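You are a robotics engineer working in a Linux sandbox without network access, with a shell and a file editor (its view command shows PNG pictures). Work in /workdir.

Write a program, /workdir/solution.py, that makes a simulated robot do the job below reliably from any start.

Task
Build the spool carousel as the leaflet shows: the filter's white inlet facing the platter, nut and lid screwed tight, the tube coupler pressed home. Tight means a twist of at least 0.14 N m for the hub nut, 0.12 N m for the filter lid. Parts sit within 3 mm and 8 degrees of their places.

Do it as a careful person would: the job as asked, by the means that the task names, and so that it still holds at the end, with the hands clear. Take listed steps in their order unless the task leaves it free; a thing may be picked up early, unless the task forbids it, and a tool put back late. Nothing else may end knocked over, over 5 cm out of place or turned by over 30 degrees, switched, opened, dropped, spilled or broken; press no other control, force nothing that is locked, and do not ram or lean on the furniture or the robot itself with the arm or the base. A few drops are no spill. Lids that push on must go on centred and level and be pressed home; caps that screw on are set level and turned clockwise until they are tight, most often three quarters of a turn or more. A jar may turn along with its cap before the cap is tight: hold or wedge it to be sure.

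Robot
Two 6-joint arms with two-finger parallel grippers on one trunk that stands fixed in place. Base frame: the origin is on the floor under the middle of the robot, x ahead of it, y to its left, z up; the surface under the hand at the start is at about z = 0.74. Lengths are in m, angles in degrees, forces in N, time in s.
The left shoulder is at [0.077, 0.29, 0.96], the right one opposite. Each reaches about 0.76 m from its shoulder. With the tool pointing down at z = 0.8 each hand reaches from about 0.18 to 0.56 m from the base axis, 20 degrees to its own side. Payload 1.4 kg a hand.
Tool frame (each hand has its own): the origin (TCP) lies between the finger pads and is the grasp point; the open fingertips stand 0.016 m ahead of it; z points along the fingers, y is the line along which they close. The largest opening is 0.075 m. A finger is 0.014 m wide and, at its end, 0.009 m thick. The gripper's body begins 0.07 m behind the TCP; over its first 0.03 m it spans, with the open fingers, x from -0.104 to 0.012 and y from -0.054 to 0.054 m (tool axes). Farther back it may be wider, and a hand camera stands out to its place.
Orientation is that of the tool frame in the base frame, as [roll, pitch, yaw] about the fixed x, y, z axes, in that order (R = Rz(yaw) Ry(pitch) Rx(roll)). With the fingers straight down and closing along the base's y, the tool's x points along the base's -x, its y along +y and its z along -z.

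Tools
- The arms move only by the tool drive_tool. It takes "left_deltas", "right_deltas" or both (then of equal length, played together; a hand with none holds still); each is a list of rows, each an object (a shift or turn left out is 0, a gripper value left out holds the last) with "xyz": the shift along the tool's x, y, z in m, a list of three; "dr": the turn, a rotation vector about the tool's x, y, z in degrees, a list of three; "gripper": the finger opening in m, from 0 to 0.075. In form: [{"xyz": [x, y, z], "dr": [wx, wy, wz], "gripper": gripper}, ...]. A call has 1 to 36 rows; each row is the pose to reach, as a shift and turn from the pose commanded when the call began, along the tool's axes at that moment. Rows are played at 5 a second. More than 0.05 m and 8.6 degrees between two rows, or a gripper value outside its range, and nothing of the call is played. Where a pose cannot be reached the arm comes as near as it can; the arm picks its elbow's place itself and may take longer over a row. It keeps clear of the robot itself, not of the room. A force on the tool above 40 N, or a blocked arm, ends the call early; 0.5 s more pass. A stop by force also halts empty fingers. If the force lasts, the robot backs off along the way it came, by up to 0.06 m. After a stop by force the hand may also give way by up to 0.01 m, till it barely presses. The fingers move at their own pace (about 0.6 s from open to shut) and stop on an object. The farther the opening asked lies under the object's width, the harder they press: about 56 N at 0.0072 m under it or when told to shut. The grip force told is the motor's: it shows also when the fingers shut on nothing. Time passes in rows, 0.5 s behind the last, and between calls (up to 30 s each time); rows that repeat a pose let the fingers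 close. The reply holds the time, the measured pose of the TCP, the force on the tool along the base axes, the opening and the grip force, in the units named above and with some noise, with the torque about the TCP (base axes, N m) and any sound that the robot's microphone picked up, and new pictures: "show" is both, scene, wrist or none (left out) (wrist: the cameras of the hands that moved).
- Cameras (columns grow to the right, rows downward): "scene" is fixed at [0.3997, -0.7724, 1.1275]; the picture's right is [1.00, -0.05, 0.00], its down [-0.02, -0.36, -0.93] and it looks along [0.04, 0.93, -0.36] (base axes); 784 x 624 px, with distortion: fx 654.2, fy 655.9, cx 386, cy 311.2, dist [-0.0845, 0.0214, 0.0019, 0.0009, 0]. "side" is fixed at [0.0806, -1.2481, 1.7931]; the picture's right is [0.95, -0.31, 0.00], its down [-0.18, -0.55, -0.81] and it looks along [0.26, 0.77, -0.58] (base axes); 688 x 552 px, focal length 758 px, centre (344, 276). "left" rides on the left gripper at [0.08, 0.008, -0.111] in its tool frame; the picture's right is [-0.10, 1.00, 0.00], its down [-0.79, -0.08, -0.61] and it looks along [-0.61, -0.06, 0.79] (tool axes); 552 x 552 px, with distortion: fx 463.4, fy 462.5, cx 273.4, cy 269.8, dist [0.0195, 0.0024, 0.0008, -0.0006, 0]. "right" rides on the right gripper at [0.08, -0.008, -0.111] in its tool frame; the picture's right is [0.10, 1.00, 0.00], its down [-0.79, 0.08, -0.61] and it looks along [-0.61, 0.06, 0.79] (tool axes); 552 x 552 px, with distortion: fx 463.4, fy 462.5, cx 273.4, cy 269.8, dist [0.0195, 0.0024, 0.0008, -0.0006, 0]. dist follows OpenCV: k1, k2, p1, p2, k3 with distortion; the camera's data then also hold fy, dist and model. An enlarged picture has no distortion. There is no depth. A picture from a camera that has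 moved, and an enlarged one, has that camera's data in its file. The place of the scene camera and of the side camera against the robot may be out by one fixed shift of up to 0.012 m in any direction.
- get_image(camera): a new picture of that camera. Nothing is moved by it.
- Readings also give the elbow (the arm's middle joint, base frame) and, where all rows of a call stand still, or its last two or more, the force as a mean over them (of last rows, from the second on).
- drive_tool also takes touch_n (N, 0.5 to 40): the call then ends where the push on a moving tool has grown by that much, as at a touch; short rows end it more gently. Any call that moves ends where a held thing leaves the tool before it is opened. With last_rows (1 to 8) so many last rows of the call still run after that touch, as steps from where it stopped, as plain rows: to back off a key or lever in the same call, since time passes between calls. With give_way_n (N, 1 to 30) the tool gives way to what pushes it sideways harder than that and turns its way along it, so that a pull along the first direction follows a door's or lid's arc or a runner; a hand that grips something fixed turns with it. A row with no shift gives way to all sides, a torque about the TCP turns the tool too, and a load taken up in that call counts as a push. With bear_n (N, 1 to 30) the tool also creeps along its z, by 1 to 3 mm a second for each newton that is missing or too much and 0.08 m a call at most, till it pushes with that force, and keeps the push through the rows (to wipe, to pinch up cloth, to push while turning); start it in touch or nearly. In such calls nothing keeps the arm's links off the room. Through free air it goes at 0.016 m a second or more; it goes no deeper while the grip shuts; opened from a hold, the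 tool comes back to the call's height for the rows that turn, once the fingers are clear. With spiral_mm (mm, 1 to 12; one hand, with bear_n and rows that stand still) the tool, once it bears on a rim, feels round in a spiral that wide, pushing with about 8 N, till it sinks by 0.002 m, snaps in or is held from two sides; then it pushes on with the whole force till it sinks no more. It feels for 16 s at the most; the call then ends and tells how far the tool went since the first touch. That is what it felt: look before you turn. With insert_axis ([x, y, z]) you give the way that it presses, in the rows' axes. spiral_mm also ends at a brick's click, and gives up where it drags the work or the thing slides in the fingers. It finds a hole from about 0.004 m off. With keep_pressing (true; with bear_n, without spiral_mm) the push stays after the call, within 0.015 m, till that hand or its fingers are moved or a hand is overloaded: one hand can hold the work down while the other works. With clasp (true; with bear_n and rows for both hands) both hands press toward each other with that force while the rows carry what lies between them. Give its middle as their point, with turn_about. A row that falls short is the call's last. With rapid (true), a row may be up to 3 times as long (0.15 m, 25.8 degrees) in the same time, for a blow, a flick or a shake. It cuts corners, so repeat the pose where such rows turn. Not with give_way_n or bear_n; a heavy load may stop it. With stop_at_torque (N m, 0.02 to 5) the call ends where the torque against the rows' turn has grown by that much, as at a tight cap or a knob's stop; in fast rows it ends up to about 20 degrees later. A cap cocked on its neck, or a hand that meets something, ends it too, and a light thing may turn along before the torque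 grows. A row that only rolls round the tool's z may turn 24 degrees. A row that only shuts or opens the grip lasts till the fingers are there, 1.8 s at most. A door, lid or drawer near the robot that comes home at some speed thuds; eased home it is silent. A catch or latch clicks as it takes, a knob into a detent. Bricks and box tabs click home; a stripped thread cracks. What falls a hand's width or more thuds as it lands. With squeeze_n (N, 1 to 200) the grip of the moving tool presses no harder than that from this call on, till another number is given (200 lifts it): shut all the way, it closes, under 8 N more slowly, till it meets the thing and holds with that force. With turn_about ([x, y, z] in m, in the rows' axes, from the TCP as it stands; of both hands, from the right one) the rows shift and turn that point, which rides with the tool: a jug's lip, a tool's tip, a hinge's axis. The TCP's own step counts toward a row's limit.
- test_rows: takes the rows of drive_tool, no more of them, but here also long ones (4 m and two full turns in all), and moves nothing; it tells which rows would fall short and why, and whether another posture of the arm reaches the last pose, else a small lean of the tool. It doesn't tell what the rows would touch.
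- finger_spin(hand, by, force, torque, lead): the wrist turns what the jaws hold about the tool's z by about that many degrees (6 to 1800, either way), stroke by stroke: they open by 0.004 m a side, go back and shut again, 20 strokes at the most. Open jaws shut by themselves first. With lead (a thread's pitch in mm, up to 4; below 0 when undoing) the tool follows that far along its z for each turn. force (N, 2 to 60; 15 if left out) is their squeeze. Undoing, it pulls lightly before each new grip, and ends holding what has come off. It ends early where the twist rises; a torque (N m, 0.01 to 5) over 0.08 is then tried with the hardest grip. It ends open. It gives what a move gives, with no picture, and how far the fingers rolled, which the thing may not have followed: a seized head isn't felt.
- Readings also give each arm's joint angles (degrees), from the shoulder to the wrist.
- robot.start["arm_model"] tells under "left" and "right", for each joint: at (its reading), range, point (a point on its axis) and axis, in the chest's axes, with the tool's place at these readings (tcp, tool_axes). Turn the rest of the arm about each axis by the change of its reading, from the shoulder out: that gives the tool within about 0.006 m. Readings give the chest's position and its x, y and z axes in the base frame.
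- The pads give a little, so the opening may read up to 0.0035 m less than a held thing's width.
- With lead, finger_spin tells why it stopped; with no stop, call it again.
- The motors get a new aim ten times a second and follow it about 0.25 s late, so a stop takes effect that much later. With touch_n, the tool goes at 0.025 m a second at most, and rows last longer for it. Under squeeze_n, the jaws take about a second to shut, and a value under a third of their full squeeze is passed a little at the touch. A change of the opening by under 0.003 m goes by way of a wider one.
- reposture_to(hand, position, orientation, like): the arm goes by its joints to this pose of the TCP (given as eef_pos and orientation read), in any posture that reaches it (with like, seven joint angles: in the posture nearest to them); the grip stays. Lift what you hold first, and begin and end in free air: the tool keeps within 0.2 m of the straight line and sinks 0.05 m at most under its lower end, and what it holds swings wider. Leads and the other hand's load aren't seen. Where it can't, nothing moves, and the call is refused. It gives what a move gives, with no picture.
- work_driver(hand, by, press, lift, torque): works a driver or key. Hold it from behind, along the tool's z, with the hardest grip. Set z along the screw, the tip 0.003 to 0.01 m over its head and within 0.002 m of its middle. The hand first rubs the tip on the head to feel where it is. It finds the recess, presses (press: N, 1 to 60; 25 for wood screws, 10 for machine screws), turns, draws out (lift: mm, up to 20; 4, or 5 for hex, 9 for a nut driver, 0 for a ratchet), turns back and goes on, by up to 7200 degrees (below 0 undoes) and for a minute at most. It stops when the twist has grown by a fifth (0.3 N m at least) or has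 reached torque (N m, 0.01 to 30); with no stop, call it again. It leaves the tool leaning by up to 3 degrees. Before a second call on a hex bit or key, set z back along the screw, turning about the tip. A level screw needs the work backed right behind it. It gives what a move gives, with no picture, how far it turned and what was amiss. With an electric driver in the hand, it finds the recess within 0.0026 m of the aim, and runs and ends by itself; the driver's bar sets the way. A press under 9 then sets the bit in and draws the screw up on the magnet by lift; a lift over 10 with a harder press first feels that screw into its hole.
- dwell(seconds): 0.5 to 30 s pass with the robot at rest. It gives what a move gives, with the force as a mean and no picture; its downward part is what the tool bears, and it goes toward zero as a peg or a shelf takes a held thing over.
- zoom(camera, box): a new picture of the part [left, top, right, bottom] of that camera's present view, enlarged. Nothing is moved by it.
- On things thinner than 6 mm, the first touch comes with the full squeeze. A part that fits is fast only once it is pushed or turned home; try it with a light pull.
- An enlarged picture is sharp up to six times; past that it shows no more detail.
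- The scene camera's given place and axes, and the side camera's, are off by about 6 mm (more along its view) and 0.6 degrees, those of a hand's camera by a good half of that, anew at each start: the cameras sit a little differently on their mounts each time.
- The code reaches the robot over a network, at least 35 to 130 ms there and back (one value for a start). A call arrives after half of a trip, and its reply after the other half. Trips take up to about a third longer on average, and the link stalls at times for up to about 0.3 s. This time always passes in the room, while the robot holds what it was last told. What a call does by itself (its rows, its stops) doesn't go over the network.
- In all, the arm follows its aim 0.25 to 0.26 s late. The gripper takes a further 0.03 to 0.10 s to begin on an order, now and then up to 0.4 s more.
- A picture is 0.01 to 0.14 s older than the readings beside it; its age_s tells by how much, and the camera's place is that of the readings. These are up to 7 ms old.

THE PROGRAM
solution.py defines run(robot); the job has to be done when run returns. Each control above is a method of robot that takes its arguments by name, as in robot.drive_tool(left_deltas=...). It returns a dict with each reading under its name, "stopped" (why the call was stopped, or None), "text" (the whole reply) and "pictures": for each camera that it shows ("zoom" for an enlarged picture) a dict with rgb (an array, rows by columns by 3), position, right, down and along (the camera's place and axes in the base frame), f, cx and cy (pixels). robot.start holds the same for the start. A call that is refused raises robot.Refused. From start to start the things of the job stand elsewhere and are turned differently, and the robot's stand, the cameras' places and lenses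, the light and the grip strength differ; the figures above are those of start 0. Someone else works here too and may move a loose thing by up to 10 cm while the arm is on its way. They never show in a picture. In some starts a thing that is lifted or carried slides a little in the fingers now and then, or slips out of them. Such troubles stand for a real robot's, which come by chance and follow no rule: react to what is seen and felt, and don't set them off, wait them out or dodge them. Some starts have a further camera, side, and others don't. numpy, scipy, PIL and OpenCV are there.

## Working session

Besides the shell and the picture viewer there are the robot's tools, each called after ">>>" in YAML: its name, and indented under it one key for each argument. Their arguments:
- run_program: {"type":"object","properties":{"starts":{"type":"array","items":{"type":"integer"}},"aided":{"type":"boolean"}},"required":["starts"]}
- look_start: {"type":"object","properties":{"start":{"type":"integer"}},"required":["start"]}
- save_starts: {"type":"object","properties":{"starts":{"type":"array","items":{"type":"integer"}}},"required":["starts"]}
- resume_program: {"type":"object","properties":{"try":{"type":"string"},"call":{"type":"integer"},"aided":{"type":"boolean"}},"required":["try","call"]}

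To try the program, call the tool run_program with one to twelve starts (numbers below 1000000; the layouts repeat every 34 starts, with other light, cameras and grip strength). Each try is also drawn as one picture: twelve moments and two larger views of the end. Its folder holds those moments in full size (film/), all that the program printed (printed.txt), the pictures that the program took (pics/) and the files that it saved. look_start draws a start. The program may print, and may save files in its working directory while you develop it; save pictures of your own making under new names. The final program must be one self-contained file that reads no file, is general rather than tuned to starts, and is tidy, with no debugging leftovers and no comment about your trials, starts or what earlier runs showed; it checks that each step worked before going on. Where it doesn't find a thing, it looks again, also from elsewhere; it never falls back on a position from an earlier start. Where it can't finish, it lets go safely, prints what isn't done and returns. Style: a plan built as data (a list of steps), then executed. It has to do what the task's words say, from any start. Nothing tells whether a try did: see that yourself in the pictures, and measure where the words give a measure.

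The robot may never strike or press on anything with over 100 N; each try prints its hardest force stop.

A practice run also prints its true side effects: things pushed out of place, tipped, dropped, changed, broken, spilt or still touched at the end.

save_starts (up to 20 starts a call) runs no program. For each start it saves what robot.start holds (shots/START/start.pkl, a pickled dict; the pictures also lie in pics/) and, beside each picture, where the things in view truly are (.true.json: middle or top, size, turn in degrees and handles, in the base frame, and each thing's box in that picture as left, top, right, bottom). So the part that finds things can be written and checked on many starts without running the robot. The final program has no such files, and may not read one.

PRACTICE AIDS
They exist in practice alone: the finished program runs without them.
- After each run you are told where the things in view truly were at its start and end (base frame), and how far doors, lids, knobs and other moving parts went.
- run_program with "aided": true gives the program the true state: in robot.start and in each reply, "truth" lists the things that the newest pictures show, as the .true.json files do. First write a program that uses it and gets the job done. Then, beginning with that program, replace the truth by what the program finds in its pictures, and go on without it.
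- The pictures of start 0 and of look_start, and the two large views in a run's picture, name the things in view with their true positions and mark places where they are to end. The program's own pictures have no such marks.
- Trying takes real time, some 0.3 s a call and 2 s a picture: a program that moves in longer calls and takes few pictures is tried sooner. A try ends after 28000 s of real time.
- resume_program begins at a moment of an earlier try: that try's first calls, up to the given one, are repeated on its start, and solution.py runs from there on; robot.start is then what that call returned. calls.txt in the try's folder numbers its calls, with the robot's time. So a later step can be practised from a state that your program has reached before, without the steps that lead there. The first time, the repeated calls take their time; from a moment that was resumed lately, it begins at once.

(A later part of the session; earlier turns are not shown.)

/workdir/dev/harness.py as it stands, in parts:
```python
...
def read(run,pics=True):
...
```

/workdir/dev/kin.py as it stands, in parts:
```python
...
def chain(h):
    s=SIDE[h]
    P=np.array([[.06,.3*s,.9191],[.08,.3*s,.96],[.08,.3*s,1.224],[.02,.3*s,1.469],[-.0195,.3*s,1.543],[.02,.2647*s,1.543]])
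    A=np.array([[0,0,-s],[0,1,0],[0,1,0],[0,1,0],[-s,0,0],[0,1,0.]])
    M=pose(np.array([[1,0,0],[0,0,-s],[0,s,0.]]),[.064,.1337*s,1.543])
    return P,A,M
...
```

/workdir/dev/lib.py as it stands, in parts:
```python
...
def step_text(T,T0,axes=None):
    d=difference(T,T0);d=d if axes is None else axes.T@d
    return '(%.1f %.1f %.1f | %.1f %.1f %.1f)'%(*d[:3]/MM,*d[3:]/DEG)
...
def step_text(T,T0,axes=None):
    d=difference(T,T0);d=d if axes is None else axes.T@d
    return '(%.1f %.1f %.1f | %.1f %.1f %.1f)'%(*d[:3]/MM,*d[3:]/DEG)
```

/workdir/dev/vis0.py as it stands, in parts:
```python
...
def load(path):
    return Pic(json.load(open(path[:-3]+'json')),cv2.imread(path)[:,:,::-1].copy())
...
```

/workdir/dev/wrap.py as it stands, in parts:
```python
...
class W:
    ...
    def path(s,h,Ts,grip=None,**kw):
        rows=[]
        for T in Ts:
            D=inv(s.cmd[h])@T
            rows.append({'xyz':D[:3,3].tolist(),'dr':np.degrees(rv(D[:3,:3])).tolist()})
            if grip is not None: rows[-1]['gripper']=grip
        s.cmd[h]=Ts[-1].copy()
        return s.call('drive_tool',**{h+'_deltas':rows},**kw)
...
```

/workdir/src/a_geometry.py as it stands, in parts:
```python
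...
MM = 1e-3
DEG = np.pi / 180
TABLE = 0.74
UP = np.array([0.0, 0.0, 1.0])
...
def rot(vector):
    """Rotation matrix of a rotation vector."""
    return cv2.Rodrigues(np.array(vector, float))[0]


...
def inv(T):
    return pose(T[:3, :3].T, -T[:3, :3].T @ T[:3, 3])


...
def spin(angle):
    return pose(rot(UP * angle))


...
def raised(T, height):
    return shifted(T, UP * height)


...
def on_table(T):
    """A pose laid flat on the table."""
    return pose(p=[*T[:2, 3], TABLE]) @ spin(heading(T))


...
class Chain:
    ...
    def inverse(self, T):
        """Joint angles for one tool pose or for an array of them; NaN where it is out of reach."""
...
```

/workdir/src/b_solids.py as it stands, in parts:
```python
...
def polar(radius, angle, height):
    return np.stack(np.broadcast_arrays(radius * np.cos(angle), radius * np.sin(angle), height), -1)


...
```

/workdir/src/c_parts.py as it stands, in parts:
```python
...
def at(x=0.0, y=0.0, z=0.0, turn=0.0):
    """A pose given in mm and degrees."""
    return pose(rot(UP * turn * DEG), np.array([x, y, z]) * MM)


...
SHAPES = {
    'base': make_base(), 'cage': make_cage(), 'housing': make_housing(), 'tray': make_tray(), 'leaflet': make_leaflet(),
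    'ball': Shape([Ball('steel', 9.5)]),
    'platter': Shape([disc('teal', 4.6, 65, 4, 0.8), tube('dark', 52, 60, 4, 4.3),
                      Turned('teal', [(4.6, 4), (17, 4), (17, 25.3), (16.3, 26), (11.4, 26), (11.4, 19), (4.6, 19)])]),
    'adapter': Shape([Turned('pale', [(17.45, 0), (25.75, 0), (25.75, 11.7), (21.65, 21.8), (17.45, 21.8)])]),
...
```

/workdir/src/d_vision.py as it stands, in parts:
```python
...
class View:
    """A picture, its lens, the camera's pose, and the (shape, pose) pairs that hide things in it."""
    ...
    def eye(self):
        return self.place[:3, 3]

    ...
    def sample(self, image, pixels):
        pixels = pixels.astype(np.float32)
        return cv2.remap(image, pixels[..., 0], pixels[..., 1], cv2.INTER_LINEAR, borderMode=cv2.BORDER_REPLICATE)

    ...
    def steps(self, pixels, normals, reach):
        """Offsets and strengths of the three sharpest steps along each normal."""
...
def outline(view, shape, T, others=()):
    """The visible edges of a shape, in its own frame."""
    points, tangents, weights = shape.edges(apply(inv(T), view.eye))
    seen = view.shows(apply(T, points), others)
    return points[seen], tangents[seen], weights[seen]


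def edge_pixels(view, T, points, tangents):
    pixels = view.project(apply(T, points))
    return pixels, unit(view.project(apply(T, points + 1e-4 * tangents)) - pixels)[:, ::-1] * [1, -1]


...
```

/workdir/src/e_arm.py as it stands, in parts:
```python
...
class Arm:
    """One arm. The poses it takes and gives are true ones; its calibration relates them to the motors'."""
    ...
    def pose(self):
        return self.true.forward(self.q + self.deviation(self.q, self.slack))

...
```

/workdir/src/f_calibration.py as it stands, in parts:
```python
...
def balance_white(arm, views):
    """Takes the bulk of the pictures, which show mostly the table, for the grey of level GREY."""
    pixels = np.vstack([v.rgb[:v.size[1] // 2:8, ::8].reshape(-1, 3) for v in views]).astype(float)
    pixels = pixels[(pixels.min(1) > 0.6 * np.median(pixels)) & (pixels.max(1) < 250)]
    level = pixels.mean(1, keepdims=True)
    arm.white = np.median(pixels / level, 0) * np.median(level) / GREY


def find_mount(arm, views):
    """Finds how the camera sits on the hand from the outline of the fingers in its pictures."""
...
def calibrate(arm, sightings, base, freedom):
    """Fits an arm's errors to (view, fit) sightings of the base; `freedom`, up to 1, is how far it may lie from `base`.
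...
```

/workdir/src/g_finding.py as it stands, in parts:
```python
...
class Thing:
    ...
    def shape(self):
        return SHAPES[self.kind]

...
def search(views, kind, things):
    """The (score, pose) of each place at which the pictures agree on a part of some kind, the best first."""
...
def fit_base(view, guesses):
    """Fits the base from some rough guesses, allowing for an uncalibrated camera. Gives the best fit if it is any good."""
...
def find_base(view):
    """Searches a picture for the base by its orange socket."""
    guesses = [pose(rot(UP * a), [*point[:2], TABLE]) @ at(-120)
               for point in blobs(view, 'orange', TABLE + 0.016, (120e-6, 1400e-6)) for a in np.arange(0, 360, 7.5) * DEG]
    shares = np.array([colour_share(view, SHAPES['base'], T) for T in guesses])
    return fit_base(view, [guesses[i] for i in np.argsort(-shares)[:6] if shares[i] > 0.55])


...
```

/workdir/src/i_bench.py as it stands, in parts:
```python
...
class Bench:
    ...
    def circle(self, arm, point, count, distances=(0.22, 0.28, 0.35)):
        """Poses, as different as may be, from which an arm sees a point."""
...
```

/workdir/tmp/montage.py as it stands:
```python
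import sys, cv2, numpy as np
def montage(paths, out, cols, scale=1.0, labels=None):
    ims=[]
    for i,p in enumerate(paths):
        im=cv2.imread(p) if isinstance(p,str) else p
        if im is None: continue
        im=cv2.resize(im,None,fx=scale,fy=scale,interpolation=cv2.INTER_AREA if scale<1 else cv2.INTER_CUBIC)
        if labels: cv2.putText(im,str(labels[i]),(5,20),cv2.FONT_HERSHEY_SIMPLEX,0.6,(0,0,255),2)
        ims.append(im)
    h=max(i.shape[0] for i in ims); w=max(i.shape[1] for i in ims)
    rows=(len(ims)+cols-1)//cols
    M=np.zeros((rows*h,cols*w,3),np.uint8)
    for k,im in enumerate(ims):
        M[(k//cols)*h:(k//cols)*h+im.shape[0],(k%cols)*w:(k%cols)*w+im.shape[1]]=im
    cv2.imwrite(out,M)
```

View /workdir/tmp/m.png

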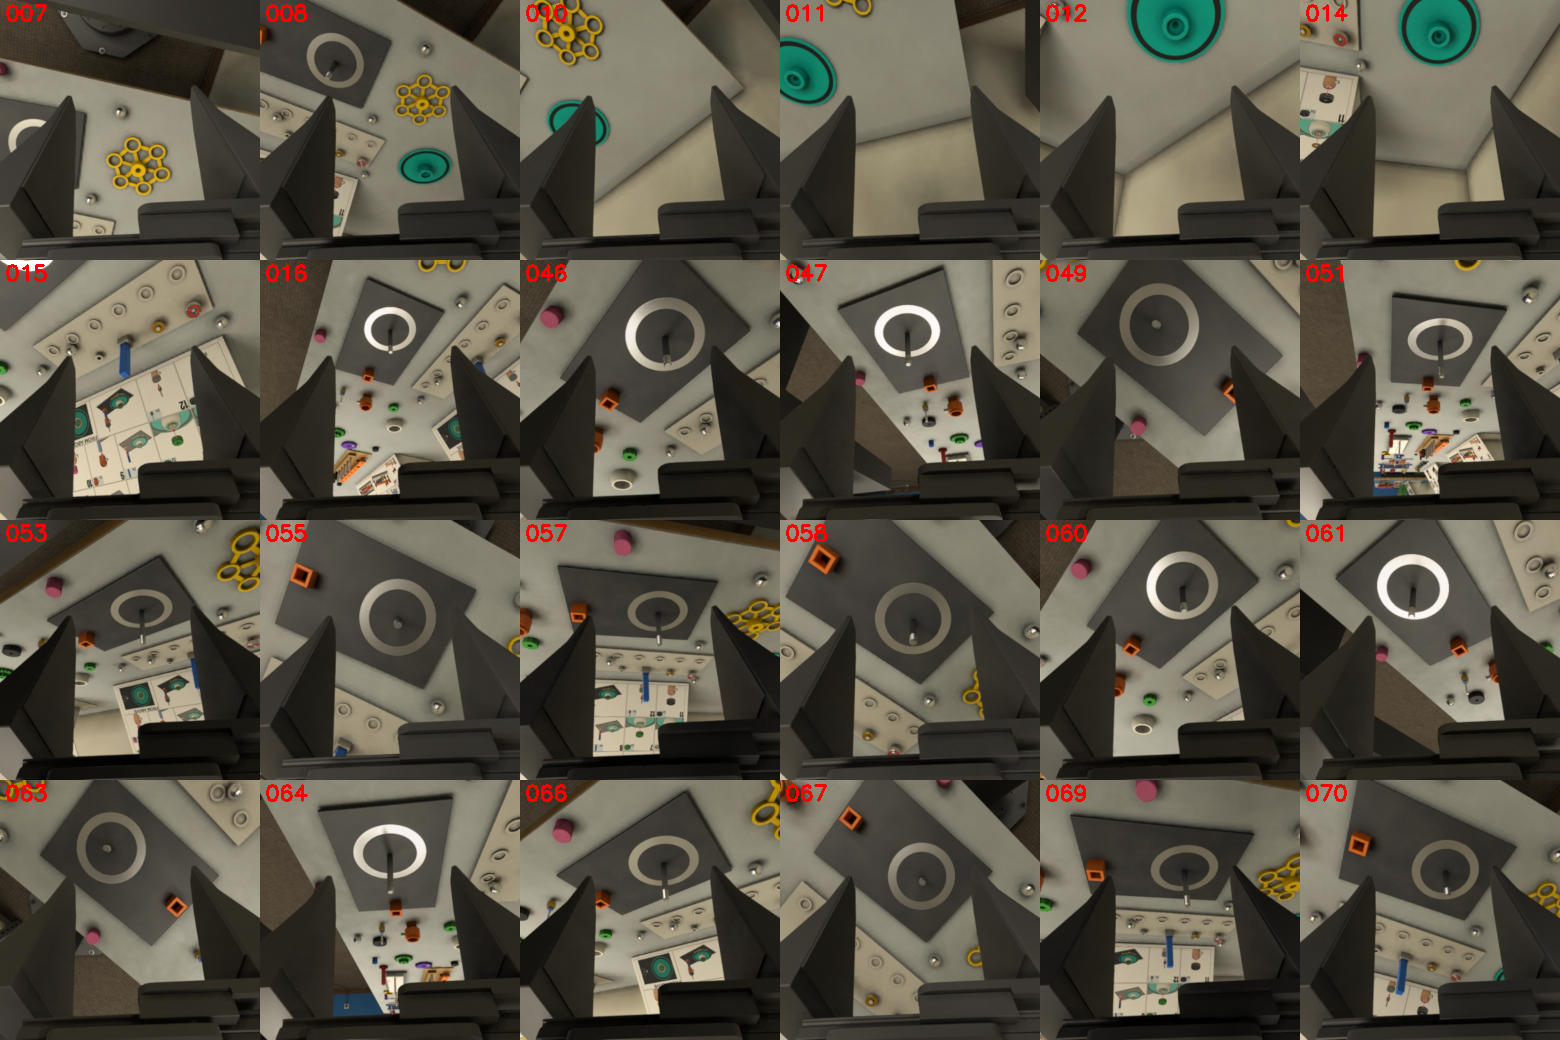

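```bash
cd /workdir/dev; cat > pv.py <<'E'
"""views from the pics/ folder of a final-build try"""
from lib import *
class Stub:
    def __init__(s,start): s.start=pickle.load(open(f'/workdir/shots/{start}/start.pkl','rb'))
def sources(run,arm):
    out=[];last=arm.q;slack=np.zeros(6)
    for f in sorted(glob.glob(f'/workdir/runs/{run}/pics/*_{arm.name}.png'))[1:]:
        p=json.load(open(f[:-3]+'json'));p['rgb']=cv2.imread(f)[:,:,::-1].copy()
        q=arm.chain.inverse(View(p).told@inv(arm.told_camera));slack=np.clip(slack+(q-last)/(.15*DEG),-1,1);last=q
        out.append((p,q,slack,.075))
    return out
E
cat > an64.py <<'E'
from pv import *
run=sys.argv[1];s=int(run.split('start')[1]);R=Stub(s)
t=json.load(open(f'/workdir/shots/{s}/pics/000_scene.true.json'))['things'][0];B=pose(rot(UP*t['yaw']*DEG),[*t['centre'][:2],TABLE])@at(-34)
for h,sd in(('right',-1),('left',1)):
    a=Arm(R,h,sd);S=sources(run,a);V=[a.view(*x) for x in S[:8]];balance_white(a,V);find_mount(a,V)
    print(h,'white',a.white,'mount',step_text(a.mount,np.eye(4)))
    seen=[];base=B
    for k,x in enumerate(S[8:16]):
        view=a.view(*x);t0=time.time()
        fit=fit_base(view,[raised(base,z)@spin(turn*DEG) for z in(0,.02,-.02) for turn in(0,-6,6,-12,12)])
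        f2=fit if fit and fit.share>.74 else find_base(view)
        print(k,fit and (round(fit.share,2),round(fit.seen),step_text(fit.pose,base)),f2 and round(f2.share,2),'%.1fs'%(time.time()-t0))
        if f2 and f2.share>.74:
            seen.append((view,f2));base,misses=calibrate(a,seen,on_table(seen[0][1].pose),1);print('    ',misses)
    print(a.errors/a.UNITS)
E
export OMP_NUM_THREADS=1; (python3 an64.py 036_start35 > ../tmp/a.txt 2>&1 &) ; python3 an64.py 036_start62; sleep 8; cat ../tmp/a.txt
```

```text
right white [0.96 0.97 0.87] mount (6.6 0.6 -6.3 | 0.0 0.1 0.0)
0 (np.float64(0.93), 526, '(2.8 7.9 0.3 | 0.6 -1.2 -0.4)') 0.93 0.3s
     [0.02]
1 (np.float64(0.91), 525, '(0.1 -1.2 -2.9 | -0.4 -0.1 -0.1)') 0.91 0.3s
     [0.17 0.13]
2 (np.float64(0.93), 526, '(0.5 0.5 -0.3 | -0.1 -0.2 -0.0)') 0.93 0.2s
     [0.34 0.12 0.22]
3 (np.float64(0.9), 495, '(-0.3 -1.2 0.7 | -0.1 0.0 0.0)') 0.9 0.3s
     [0.33 0.23 0.53 0.55]
4 (np.float64(0.93), 522, '(-1.2 -0.7 0.0 | 0.1 0.2 -0.1)') 0.93 0.2s
     [0.39 0.51 0.5  0.77 0.49]
5 (np.float64(0.93), 526, '(0.5 -0.8 0.3 | -0.1 0.0 -0.1)') 0.93 0.3s
     [0.46 0.71 0.51 0.87 0.48 0.6 ]
6 (np.float64(0.91), 438, '(-2.0 -0.0 -0.2 | -0.0 0.2 0.1)') 0.91 0.2s
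     [0.77 0.63 0.45 0.76 0.52 0.69 0.32]
7 (np.float64(0.93), 467, '(0.4 0.9 0.9 | 0.3 -0.0 0.2)') 0.93 0.2s
     [0.7  0.56 0.57 0.93 0.48 0.79 0.56 0.74]
[[ 0.   -0.45  0.05  1.9  -1.09 -0.13]
 [ 0.    0.06  0.06  0.49  0.38 -0.  ]
 [ 0.13 -0.   -0.01  0.05  0.05  0.04]
 [ 0.12  0.05 -3.74 -0.29 -0.69  0.  ]
 [-0.52  0.67 -1.26 -0.05 -0.18 -0.01]]
left white [0.8  0.78 0.67] mount (-10.1 -3.0 5.3 | 0.3 -0.1 -0.4)
0 (np.float64(0.69), 499, '(-2.3 0.9 -2.9 | 1.1 0.9 -2.3)') 0.69 5.6s
1 (np.float64(0.59), 518, '(-3.5 4.9 -4.5 | 1.2 -0.0 -2.3)') None 3.1s
2 (np.float64(0.8), 412, '(0.3 2.8 -0.8 | 1.1 0.6 -2.4)') 0.8 3.3s
     [0.01]
3 (np.float64(0.6), 517, '(-0.9 2.5 -2.6 | 0.8 -0.8 0.5)') 0.6 4.1s
4 (np.float64(0.61), 498, '(0.6 -2.3 0.4 | 0.4 -0.6 0.5)') 0.6 4.4s
5 (np.float64(0.81), 522, '(-0.9 1.0 -3.4 | -0.4 -0.3 0.0)') 0.81 3.4s
     [0.21 0.2 ]
6 (np.float64(0.71), 485, '(1.0 -3.0 0.7 | -0.2 0.1 -0.1)') 0.71 4.2s
7 (np.float64(0.85), 515, '(1.3 -1.2 -0.1 | -0.0 -0.1 0.1)') 0.85 3.1s
     [0.26 0.19 0.34]
[[ 0.01 -0.85  1.05 -1.17 -0.89  1.24]
 [ 0.    0.04  0.07  0.52  0.36  0.  ]
 [ 0.16  0.    0.    0.02  0.05  0.05]
 [ 0.01  0.04  2.02  0.54 -0.52 -0.  ]
 [-0.55  0.84 -0.74 -0.05 -0.04 -0.01]]
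right white [1.14 1.13 1.01] mount (-1.7 -0.1 -1.3 | -0.0 -0.0 -0.1)
0 (np.float64(0.91), 521, '(-14.5 2.9 -3.6 | 1.5 3.3 -1.1)') 0.91 0.3s
     [0.03]
1 (np.float64(0.89), 512, '(-1.4 -2.8 -2.1 | -0.8 -0.0 0.1)') 0.89 0.2s
     [0.3  0.25]
2 (np.float64(0.89), 516, '(-0.4 -0.4 0.2 | -0.1 -0.3 -0.0)') 0.89 0.3s
     [0.49 0.1  0.38]
3 (np.float64(0.88), 491, '(-0.6 -0.7 -0.1 | -0.0 0.7 -0.1)') 0.88 0.3s
     [0.32 0.2  0.71 0.74]
4 (np.float64(0.84), 525, '(-0.1 0.3 0.3 | 0.2 0.2 -0.0)') 0.84 3.5s
     [0.34 0.3  0.79 0.8  0.46]
5 (np.float64(0.86), 521, '(-0.2 -0.8 0.5 | -0.0 0.0 0.0)') 0.86 0.2s
     [0.42 0.39 0.77 0.93 0.56 0.41]
6 (np.float64(0.92), 393, '(-1.2 -1.2 -0.3 | 0.1 0.2 -0.0)') 0.92 0.2s
     [0.62 0.44 0.86 0.92 0.66 0.22 0.58]
7 (np.float64(0.86), 409, '(0.5 1.2 0.3 | 0.3 -0.2 0.3)') 0.86 0.2s
     [0.41 0.31 0.86 1.05 0.55 0.44 0.97 1.02]
[[ 0.01 -0.04 -0.6   0.15  2.43 -0.75]
 [ 0.    0.08  0.08  0.59  0.31  0.  ]
 [ 0.13 -0.   -0.02  0.03  0.05  0.05]
 [-0.17  0.1  -5.55  0.23 -1.27  0.  ]
 [ 1.04 -0.18 -1.2   0.18 -0.03  0.  ]]
left white [0.97 0.93 0.84] mount (0.3 1.7 -0.5 | -0.4 -0.1 0.5)
0 (np.float64(0.63), 516, '(-7.3 -8.9 -3.1 | -1.6 1.2 0.8)') 0.62 3.9s
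1 (np.float64(0.62), 520, '(-2.3 -8.0 2.1 | -1.6 0.5 0.5)') None 2.9s
2 (np.float64(0.66), 522, '(-6.4 -10.7 -2.2 | -1.7 1.1 0.4)') None 2.8s
3 (np.float64(0.79), 529, '(-11.5 -8.7 -7.0 | -1.9 1.7 0.7)') 0.79 2.9s
     [0.02]
4 (np.float64(0.6), 516, '(-0.1 3.9 -1.8 | 0.7 0.5 0.5)') 0.59 4.5s
5 (np.float64(0.61), 523, '(0.6 2.4 -1.1 | 0.0 0.2 0.4)') 0.61 4.6s
6 (np.float64(0.83), 530, '(-5.0 4.2 -3.1 | 0.6 0.7 0.0)') 0.83 2.7s
     [0.14 0.09]
7 (np.float64(0.73), 515, '(0.8 -1.5 -0.6 | -0.3 0.2 0.1)') 0.72 3.8s
[[ 0.04 -0.11  0.07  0.6   1.24 -0.38]
 [ 0.    0.04  0.06  0.45  0.34 -0.  ]
 [ 0.14  0.    0.    0.02  0.05  0.05]
 [-0.07 -0.11 -0.16  0.58 -1.05 -0.  ]
 [ 0.05 -0.97  0.08  0.05  0.03  0.01]]
```

```bash
cd /workdir/dev; cat > an65.py <<'E'
from pv import *
def detail(view,shape,T,sc=1.45):
    im=cv2.resize(view.rgb[:,:,::-1].copy(),None,fx=sc,fy=sc,interpolation=cv2.INTER_CUBIC)
    P,D,w=outline(view,shape,T);px,n=edge_pixels(view,T,P,D);off,st=view.steps(px,n,4)
    k=(np.minimum(st,15)*np.exp(-.5*(off/1.5)**2)).argmax(1);off,st=off[np.arange(len(k)),k],st[np.arange(len(k)),k]
    for p,o,s,x,nn in zip(px,off,st,w,n):
        c=(0,255,0) if abs(o)<.72 and s>6 else (0,255,255) if abs(o)<.72 else (0,0,255)
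        cv2.circle(im,tuple(int(round(v*8)) for v in (p+.5)*sc-.5),10 if x>.9 else 6,c,-1,cv2.LINE_AA,3)
    return im[:560]
T=[]
for run,ks in(('036_start62',(1,3)),('036_start35',(0,4))):
    s=int(run.split('start')[1]);R=Stub(s)
    t=json.load(open(f'/workdir/shots/{s}/pics/000_scene.true.json'))['things'][0];B=pose(rot(UP*t['yaw']*DEG),[*t['centre'][:2],TABLE])@at(-34)
    a=Arm(R,'left',1);S=sources(run,a);V=[a.view(*x) for x in S[:8]];balance_white(a,V);find_mount(a,V)
    print({k:v for k,v in S[0][0].items() if k!='rgb'})
    for k in ks:
        view=a.view(*S[8+k]);fit=fit_base(view,[raised(B,z)@spin(turn*DEG) for z in(0,.02,-.02) for turn in(0,-6,6,-12,12)])
        T.append(detail(view,SHAPES['base'],fit.pose))
cv2.imwrite('/workdir/tmp/m.png',np.vstack([np.hstack(T[:2]),np.hstack(T[2:])]))
E
python3 an65.py
```

```text
{'position': [0.1802, 0.1579, 1.0824], 'right': [-0.168, 0.9851, -0.0362], 'down': [0.9346, 0.1708, 0.312], 'along': [0.3135, 0.0186, -0.9494], 'f': 463.4, 'cx': 273.4, 'cy': 269.8, 'fy': 462.5, 'dist': [0.0195, 0.0024, 0.0008, -0.0006, 0], 'model': 'radial', 'age_s': 0.031}
{'position': [0.1818, 0.1568, 1.0826], 'right': [-0.1688, 0.9849, -0.0372], 'down': [0.9349, 0.1719, 0.3105], 'along': [0.3122, 0.0176, -0.9498], 'f': 463.4, 'cx': 273.4, 'cy': 269.8, 'fy': 462.5, 'dist': [0.0195, 0.0024, 0.0008, -0.0006, 0], 'model': 'radial', 'age_s': 0.025}
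```

View /workdir/tmp/m.png

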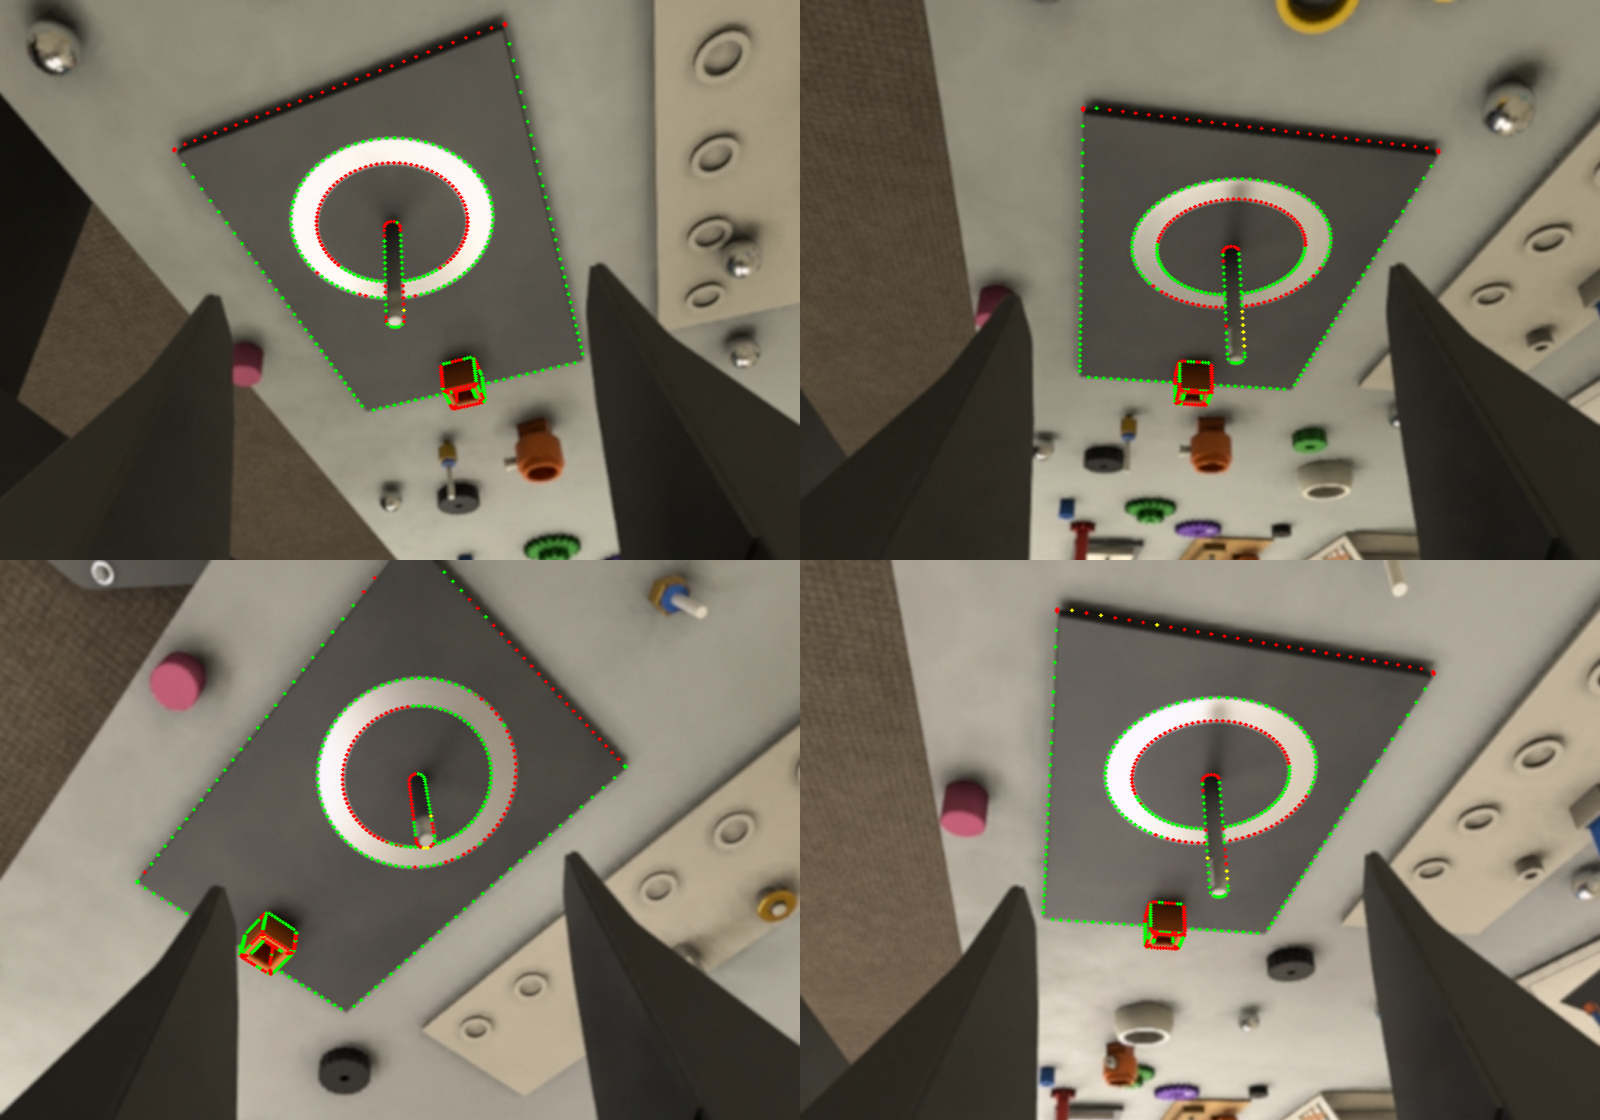

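```bash
cd /workdir/dev; cat > an66.py <<'E'
import cv2,glob,numpy as np,re,os
def blur_of(rgb):
    g=rgb.astype(np.float32).mean(2)
    a,b=(np.hypot(*np.gradient(cv2.GaussianBlur(g,(0,0),s))) for s in(.6,2))
    m=(b>max(np.percentile(b,97),4))&(a>=cv2.dilate(a,np.ones((3,3)))*.93)
    r=np.median(a[m]/b[m])**2
    return np.sqrt(max((4-r*.36)/(r-1),0))
def grain(rgb):
    g=rgb.astype(np.float32).mean(2);return np.median(abs(g-cv2.blur(g,(3,3))))*1.48
if __name__=='__main__':
    D={}
    for d in sorted(glob.glob('/workdir/runs/0[23]*_start*')):
        s=int(d.split('start')[1])
        if os.path.exists(d+'/pics/000_left.png'):
            v=[]
            for h in('left','right'):
                F=sorted(glob.glob(d+f'/pics/*_{h}.png'))[:6];I=[cv2.imread(f) for f in F];v+=[np.median([blur_of(i) for i in I]),np.median([grain(i) for i in I])]
            D[s]=(v,d.split('/')[-1])
    for s,(v,d) in sorted(D.items(),key=lambda kv:-max(kv[1][0][0],kv[1][0][2])):
        sh=''
        if os.path.exists(f'/workdir/runs/{d}/log.txt'):
            for h in('left','right'):
                m=re.search(h+r' calibration \[.*?\] \[(.*?)\]',open(f'/workdir/runs/{d}/log.txt').read())
                if m: x=np.array(m[1].split(),float);sh+=' %s %d:%.2f'%(h[0],len(x),x.mean())
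        print(d,np.round(v,2),sh)
E
python3 an66.py
```

```text
036_start35 [1.18 0.74 0.98 0.79] 
036_start64 [0.84 0.77 1.16 0.77] 
036_start62 [1.15 0.71 0.78 0.9 ] 
030_start1 [0.75 0.82 1.15 0.77]  l 8:0.89 r 6:0.82
035_start52 [0.84 0.77 1.12 0.71]  l 8:0.86 r 7:0.81
036_start202 [0.75 0.82 1.11 0.85] 
030_start31 [0.76 0.77 1.1  0.74]  l 8:0.87 r 6:0.81
035_start168 [0.72 0.79 1.09 0.77]  l 8:0.92 r 6:0.81
036_start65 [1.09 0.74 0.9  0.77] 
035_start55 [0.78 0.82 1.09 0.77]  l 8:0.86 r 8:0.82
034_start44 [0.55 0.85 1.08 0.82]  l 8:0.91 r 8:0.84
028_start17 [0.58 0.77 1.07 0.71]  l 8:0.91 r 8:0.82
035_start54 [1.05 0.79 1.06 0.77]  l 7:0.80 r 8:0.82
028_start15 [1.06 0.74 0.68 0.88]  l 6:0.83 r 8:0.93
028_start22 [0.82 0.77 1.04 0.77]  l 8:0.88 r 8:0.81
031_start42 [1.04 0.88 0.69 0.88]  l 7:0.81 r 8:0.92
034_start47 [1.02 0.71 0.67 0.82]  l 8:0.80 r 8:0.93
031_start36 [1.01 0.71 0.77 0.77]  l 6:0.81 r 8:0.92
034_start50 [0.77 0.74 1.01 0.71]  l 8:0.89 r 8:0.85
027_start7 [0.75 0.77 1.   0.77]  l 8:0.88 r 8:0.87
028_start19 [0.89 0.77 0.99 0.82]  l 7:0.83 r 8:0.87
034_start75 [0.61 0.77 0.99 0.82]  l 8:0.90 r 8:0.86
029_start28 [0.98 0.74 0.73 0.79]  l 6:0.84 r 8:0.93
029_start23 [0.97 0.79 0.87 0.82]  l 7:0.84 r 8:0.89
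032_start66 [0.76 0.82 0.97 0.77]  l 8:0.90 r 8:0.86
035_start59 [0.96 0.77 0.71 0.82]  l 6:0.84 r 8:0.92
033_start68 [0.9  0.77 0.76 0.85]  l 8:0.84 r 8:0.93
036_start34 [0.65 0.82 0.9  0.79] 
031_start53 [0.72 0.77 0.89 0.77]  l 8:0.91 r 8:0.88
032_start32 [0.89 0.79 0.8  0.74]  l 8:0.85 r 8:0.89
027_start13 [0.76 0.77 0.89 0.79]  l 8:0.87 r 8:0.89
033_start134 [0.87 0.82 0.79 0.77]  l 8:0.85 r 8:0.89
034_start46 [0.85 0.71 0.87 0.77]  l 8:0.86 r 8:0.87
030_start24 [0.86 0.71 0.59 0.77]  l 7:0.85 r 8:0.92
034_start49 [0.62 0.85 0.86 0.79]  l 8:0.92 r 8:0.89
036_start63 [0.78 0.77 0.85 0.82] 
027_start11 [0.84 0.71 0.85 0.77]  l 6:0.86 r 8:0.92
033_start37 [0.59 0.82 0.84 0.79]  l 8:0.91 r 8:0.90
033_start39 [0.7  0.82 0.83 0.82]  l 8:0.92 r 8:0.90
029_start29 [0.8  0.77 0.82 0.79]  l 8:0.89 r 8:0.90
030_start2 [0.81 0.74 0.75 0.82]  l 8:0.88 r 8:0.93
027_start8 [0.81 0.79 0.8  0.82]  l 8:0.85 r 3:0.67
028_start20 [0.68 0.93 0.81 0.88]  l 8:0.90 r 8:0.92
035_start57 [0.66 0.82 0.8  0.88]  l 8:0.91 r 8:0.91
029_start26 [0.79 0.77 0.8  0.77]  l 8:0.88 r 8:0.90
036_start67 [0.69 0.82 0.8  0.77] 
027_start14 [0.79 0.74 0.72 0.82]  l 8:0.89 r 8:0.90
030_start33 [0.74 0.77 0.79 0.77]  l 8:0.90 r 8:0.90
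028_start18 [0.76 0.79 0.78 0.82]  l 8:0.89 r 8:0.92
030_start27 [0.78 0.74 0.7  0.74]  l 8:0.86 r 8:0.91
033_start100 [0.78 0.74 0.66 0.85]  l 8:0.91 r 8:0.90
031_start48 [0.76 0.74 0.68 0.82]  l 8:0.89 r 8:0.92
031_start51 [0.76 0.77 0.69 0.82]  l 8:0.89 r 8:0.93
033_start38 [0.6  0.85 0.75 0.79]  l 8:0.92 r 8:0.91
030_start30 [0.72 0.82 0.73 0.82]  l 8:0.90 r 8:0.92
033_start41 [0.58 0.77 0.71 0.82]  l 8:0.91 r 8:0.93
029_start25 [0.68 0.77 0.71 0.82]  l 8:0.91 r 8:0.92
031_start61 [0.69 0.77 0.67 0.77]  l 8:0.89 r 8:0.91
027_start9 [0.69 0.74 0.66 0.82]  l 8:0.90 r 8:0.93
028_start16 [0.68 0.77 0.68 0.82]  l 8:0.90 r 8:0.93
034_start45 [0.68 0.77 0.68 0.79]  l 8:0.92 r 8:0.92
028_start21 [0.6  0.79 0.67 0.82]  l 8:0.91 r 8:0.93
027_start12 [0.67 0.82 0.6  0.82]  l 8:0.90 r 8:0.93
035_start56 [0.64 0.85 0.66 0.99]  l 8:0.91 r 8:0.92
027_start10 [0.59 0.88 0.63 0.82]  l 8:0.92 r 8:0.94
031_start58 [0.6  0.88 0.63 0.82]  l 8:0.91 r 8:0.92
033_start40 [0.61 0.79 0.59 0.82]  l 8:0.88 r 8:0.94
034_start43 [0.58 0.77 0.61 0.82]  l 8:0.90 r 8:0.94
035_start60 [0.56 0.82 0.6  0.88]  l 8:0.93 r 8:0.92
```

```bash
cd /workdir/dev; ls ../runs/036_start64/pics | sed 's/^[0-9]*_//' | sort | uniq -c; cat > an67.py <<'E'
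from an66 import *
import json
for d in('036_start64','036_start65','036_start34','035_start60'):
    out={'left':[],'right':[]}
    for f in sorted(glob.glob(f'/workdir/runs/{d}/pics/*.png')):
        n=os.path.basename(f)
        if 'zoom' not in n:
            h=n[4:-4]
        elif h in out: out[h].append((blur_of(cv2.imread(f)),json.load(open(f[:-3]+'json'))['f'],cv2.imread(f).shape[0]))
    for h,v in out.items():
        v=np.array(v)
        if len(v): print(d,h,len(v),np.percentile(v[:,0],[10,50,90]).round(2),np.percentile(v[:,1],[10,50,90]),set(v[:,2]))
E
python3 an67.py
cat > an68.py <<'E'
from pv import *
# edge profile across the ring in a blurry and a sharp camera
for run,h,sd,k in(('036_start62','left',1,1),('036_start35','left',1,4),('036_start62','right',-1,1)):
    s=int(run.split('start')[1]);R=Stub(s)
    t=json.load(open(f'/workdir/shots/{s}/pics/000_scene.true.json'))['things'][0];B=pose(rot(UP*t['yaw']*DEG),[*t['centre'][:2],TABLE])@at(-34)
    a=Arm(R,h,sd);S=sources(run,a);V=[a.view(*x) for x in S[:8]];balance_white(a,V);find_mount(a,V)
    view=a.view(*S[8+k]);fit=fit_base(view,[raised(B,z)@spin(turn*DEG) for z in(0,.02,-.02) for turn in(0,-6,6,-12,12)])
    ang=np.r_[70:110:2,250:290:2]*DEG
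    for r in(36,48):
        P=polar(r*MM,ang,6*MM);px,n=edge_pixels(view,fit.pose,P,polar(1.,ang+np.pi/2,0.))
        prof=view.sample(view.rgb.astype(np.float32).mean(2),px[:,None]+n[:,None]*np.arange(-4,4.1,.5)[:,None])
        print(run,h,r,prof[:20].mean(0).round(0),'\n   ',prof[20:].mean(0).round(0))
E
python3 an68.py
```

```text
    113 left.json
    113 left.png
     67 right.json
     67 right.png
      1 scene.json
      1 scene.png
      1 side.json
      1 side.png
    114 zoom.json
    114 zoom.png
036_start64 left 95 [0.72 0.8  0.89] [ 659.04 1292.1  1851.8 ] {np.float64(552.0)}
036_start64 right 19 [1.07 1.09 1.2 ] [ 990.92 1403.7  1853.  ] {np.float64(552.0)}
036_start65 left 68 [1.   1.08 1.18] [ 630.66  921.45 1851.8 ] {np.float64(552.0)}
036_start65 right 44 [nan nan nan] [ 685.62 1224.35 1851.8 ] {np.float64(552.0)}
036_start34 left 45 [0.43 0.5  0.65] [ 618.24 1485.2  1851.8 ] {np.float64(552.0)}
036_start34 right 44 [0.73 0.81 0.87] [ 712.35 1367.4  1852.64] {np.float64(552.0)}
035_start60 left 62 [0.37 0.48 0.57] [ 634.97 1262.9  1853.  ] {np.float64(552.0)}
035_start60 right 43 [0.39 0.48 0.58] [ 720.26 1241.2  1840.68] {np.float64(552.0)}
036_start62 left 36 [249. 249. 249. 249. 249. 246. 242. 231. 215. 191. 164. 136. 112.  98.  91.  89.  88.] 
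    [250. 250. 250. 249. 247. 242. 233. 217. 194. 166. 138. 114.  97.  89.  85.  85.  85.]
036_start62 left 48 [ 88.  88.  88.  89.  92.  98. 111. 132. 158. 186. 210. 228. 239. 246. 248. 249. 249.] 
    [ 84.  84.  85.  87.  93. 105. 126. 153. 181. 207. 226. 239. 246. 249. 250. 250. 250.]
036_start35 left 36 [202. 202. 202. 202. 200. 195. 185. 170. 151. 130. 111.  98.  90.  87.  86.  86.  87.] 
    [251. 252. 251. 251. 250. 248. 241. 230. 212. 189. 163. 138. 120. 108. 103. 102. 101.]
036_start35 left 48 [ 83.  83.  84.  86.  92. 104. 121. 141. 161. 177. 188. 195. 198. 199. 199. 200. 200.] 
    [103. 103. 103. 104. 106. 113. 126. 147. 172. 198. 219. 235. 244. 249. 251. 252. 252.]
036_start62 right 36 [119. 119. 119. 120. 120. 121. 119. 112.  98.  76.  60.  52.  50.  51.  51.  52.  52.] 
    [117. 117. 117. 117. 117. 117. 113. 104.  86.  68.  56.  52.  52.  52.  52.  52.  52.]
036_start62 right 48 [ 51.  51.  51.  51.  50.  50.  54.  67.  87. 106. 118. 122. 122. 121. 121. 121. 120.] 
    [ 53.  53.  53.  53.  53.  54.  60.  75.  94. 109. 117. 119. 119. 118. 118. 118. 117.]
numpy/_core/fromnumeric.py:3860: RuntimeWarning: Mean of empty slice.
  return _methods._mean(a, axis=axis, dtype=dtype,
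numpy/_core/_methods.py:144: RuntimeWarning: invalid value encountered in divide
  ret = ret.dtype.type(ret / rcount)
```

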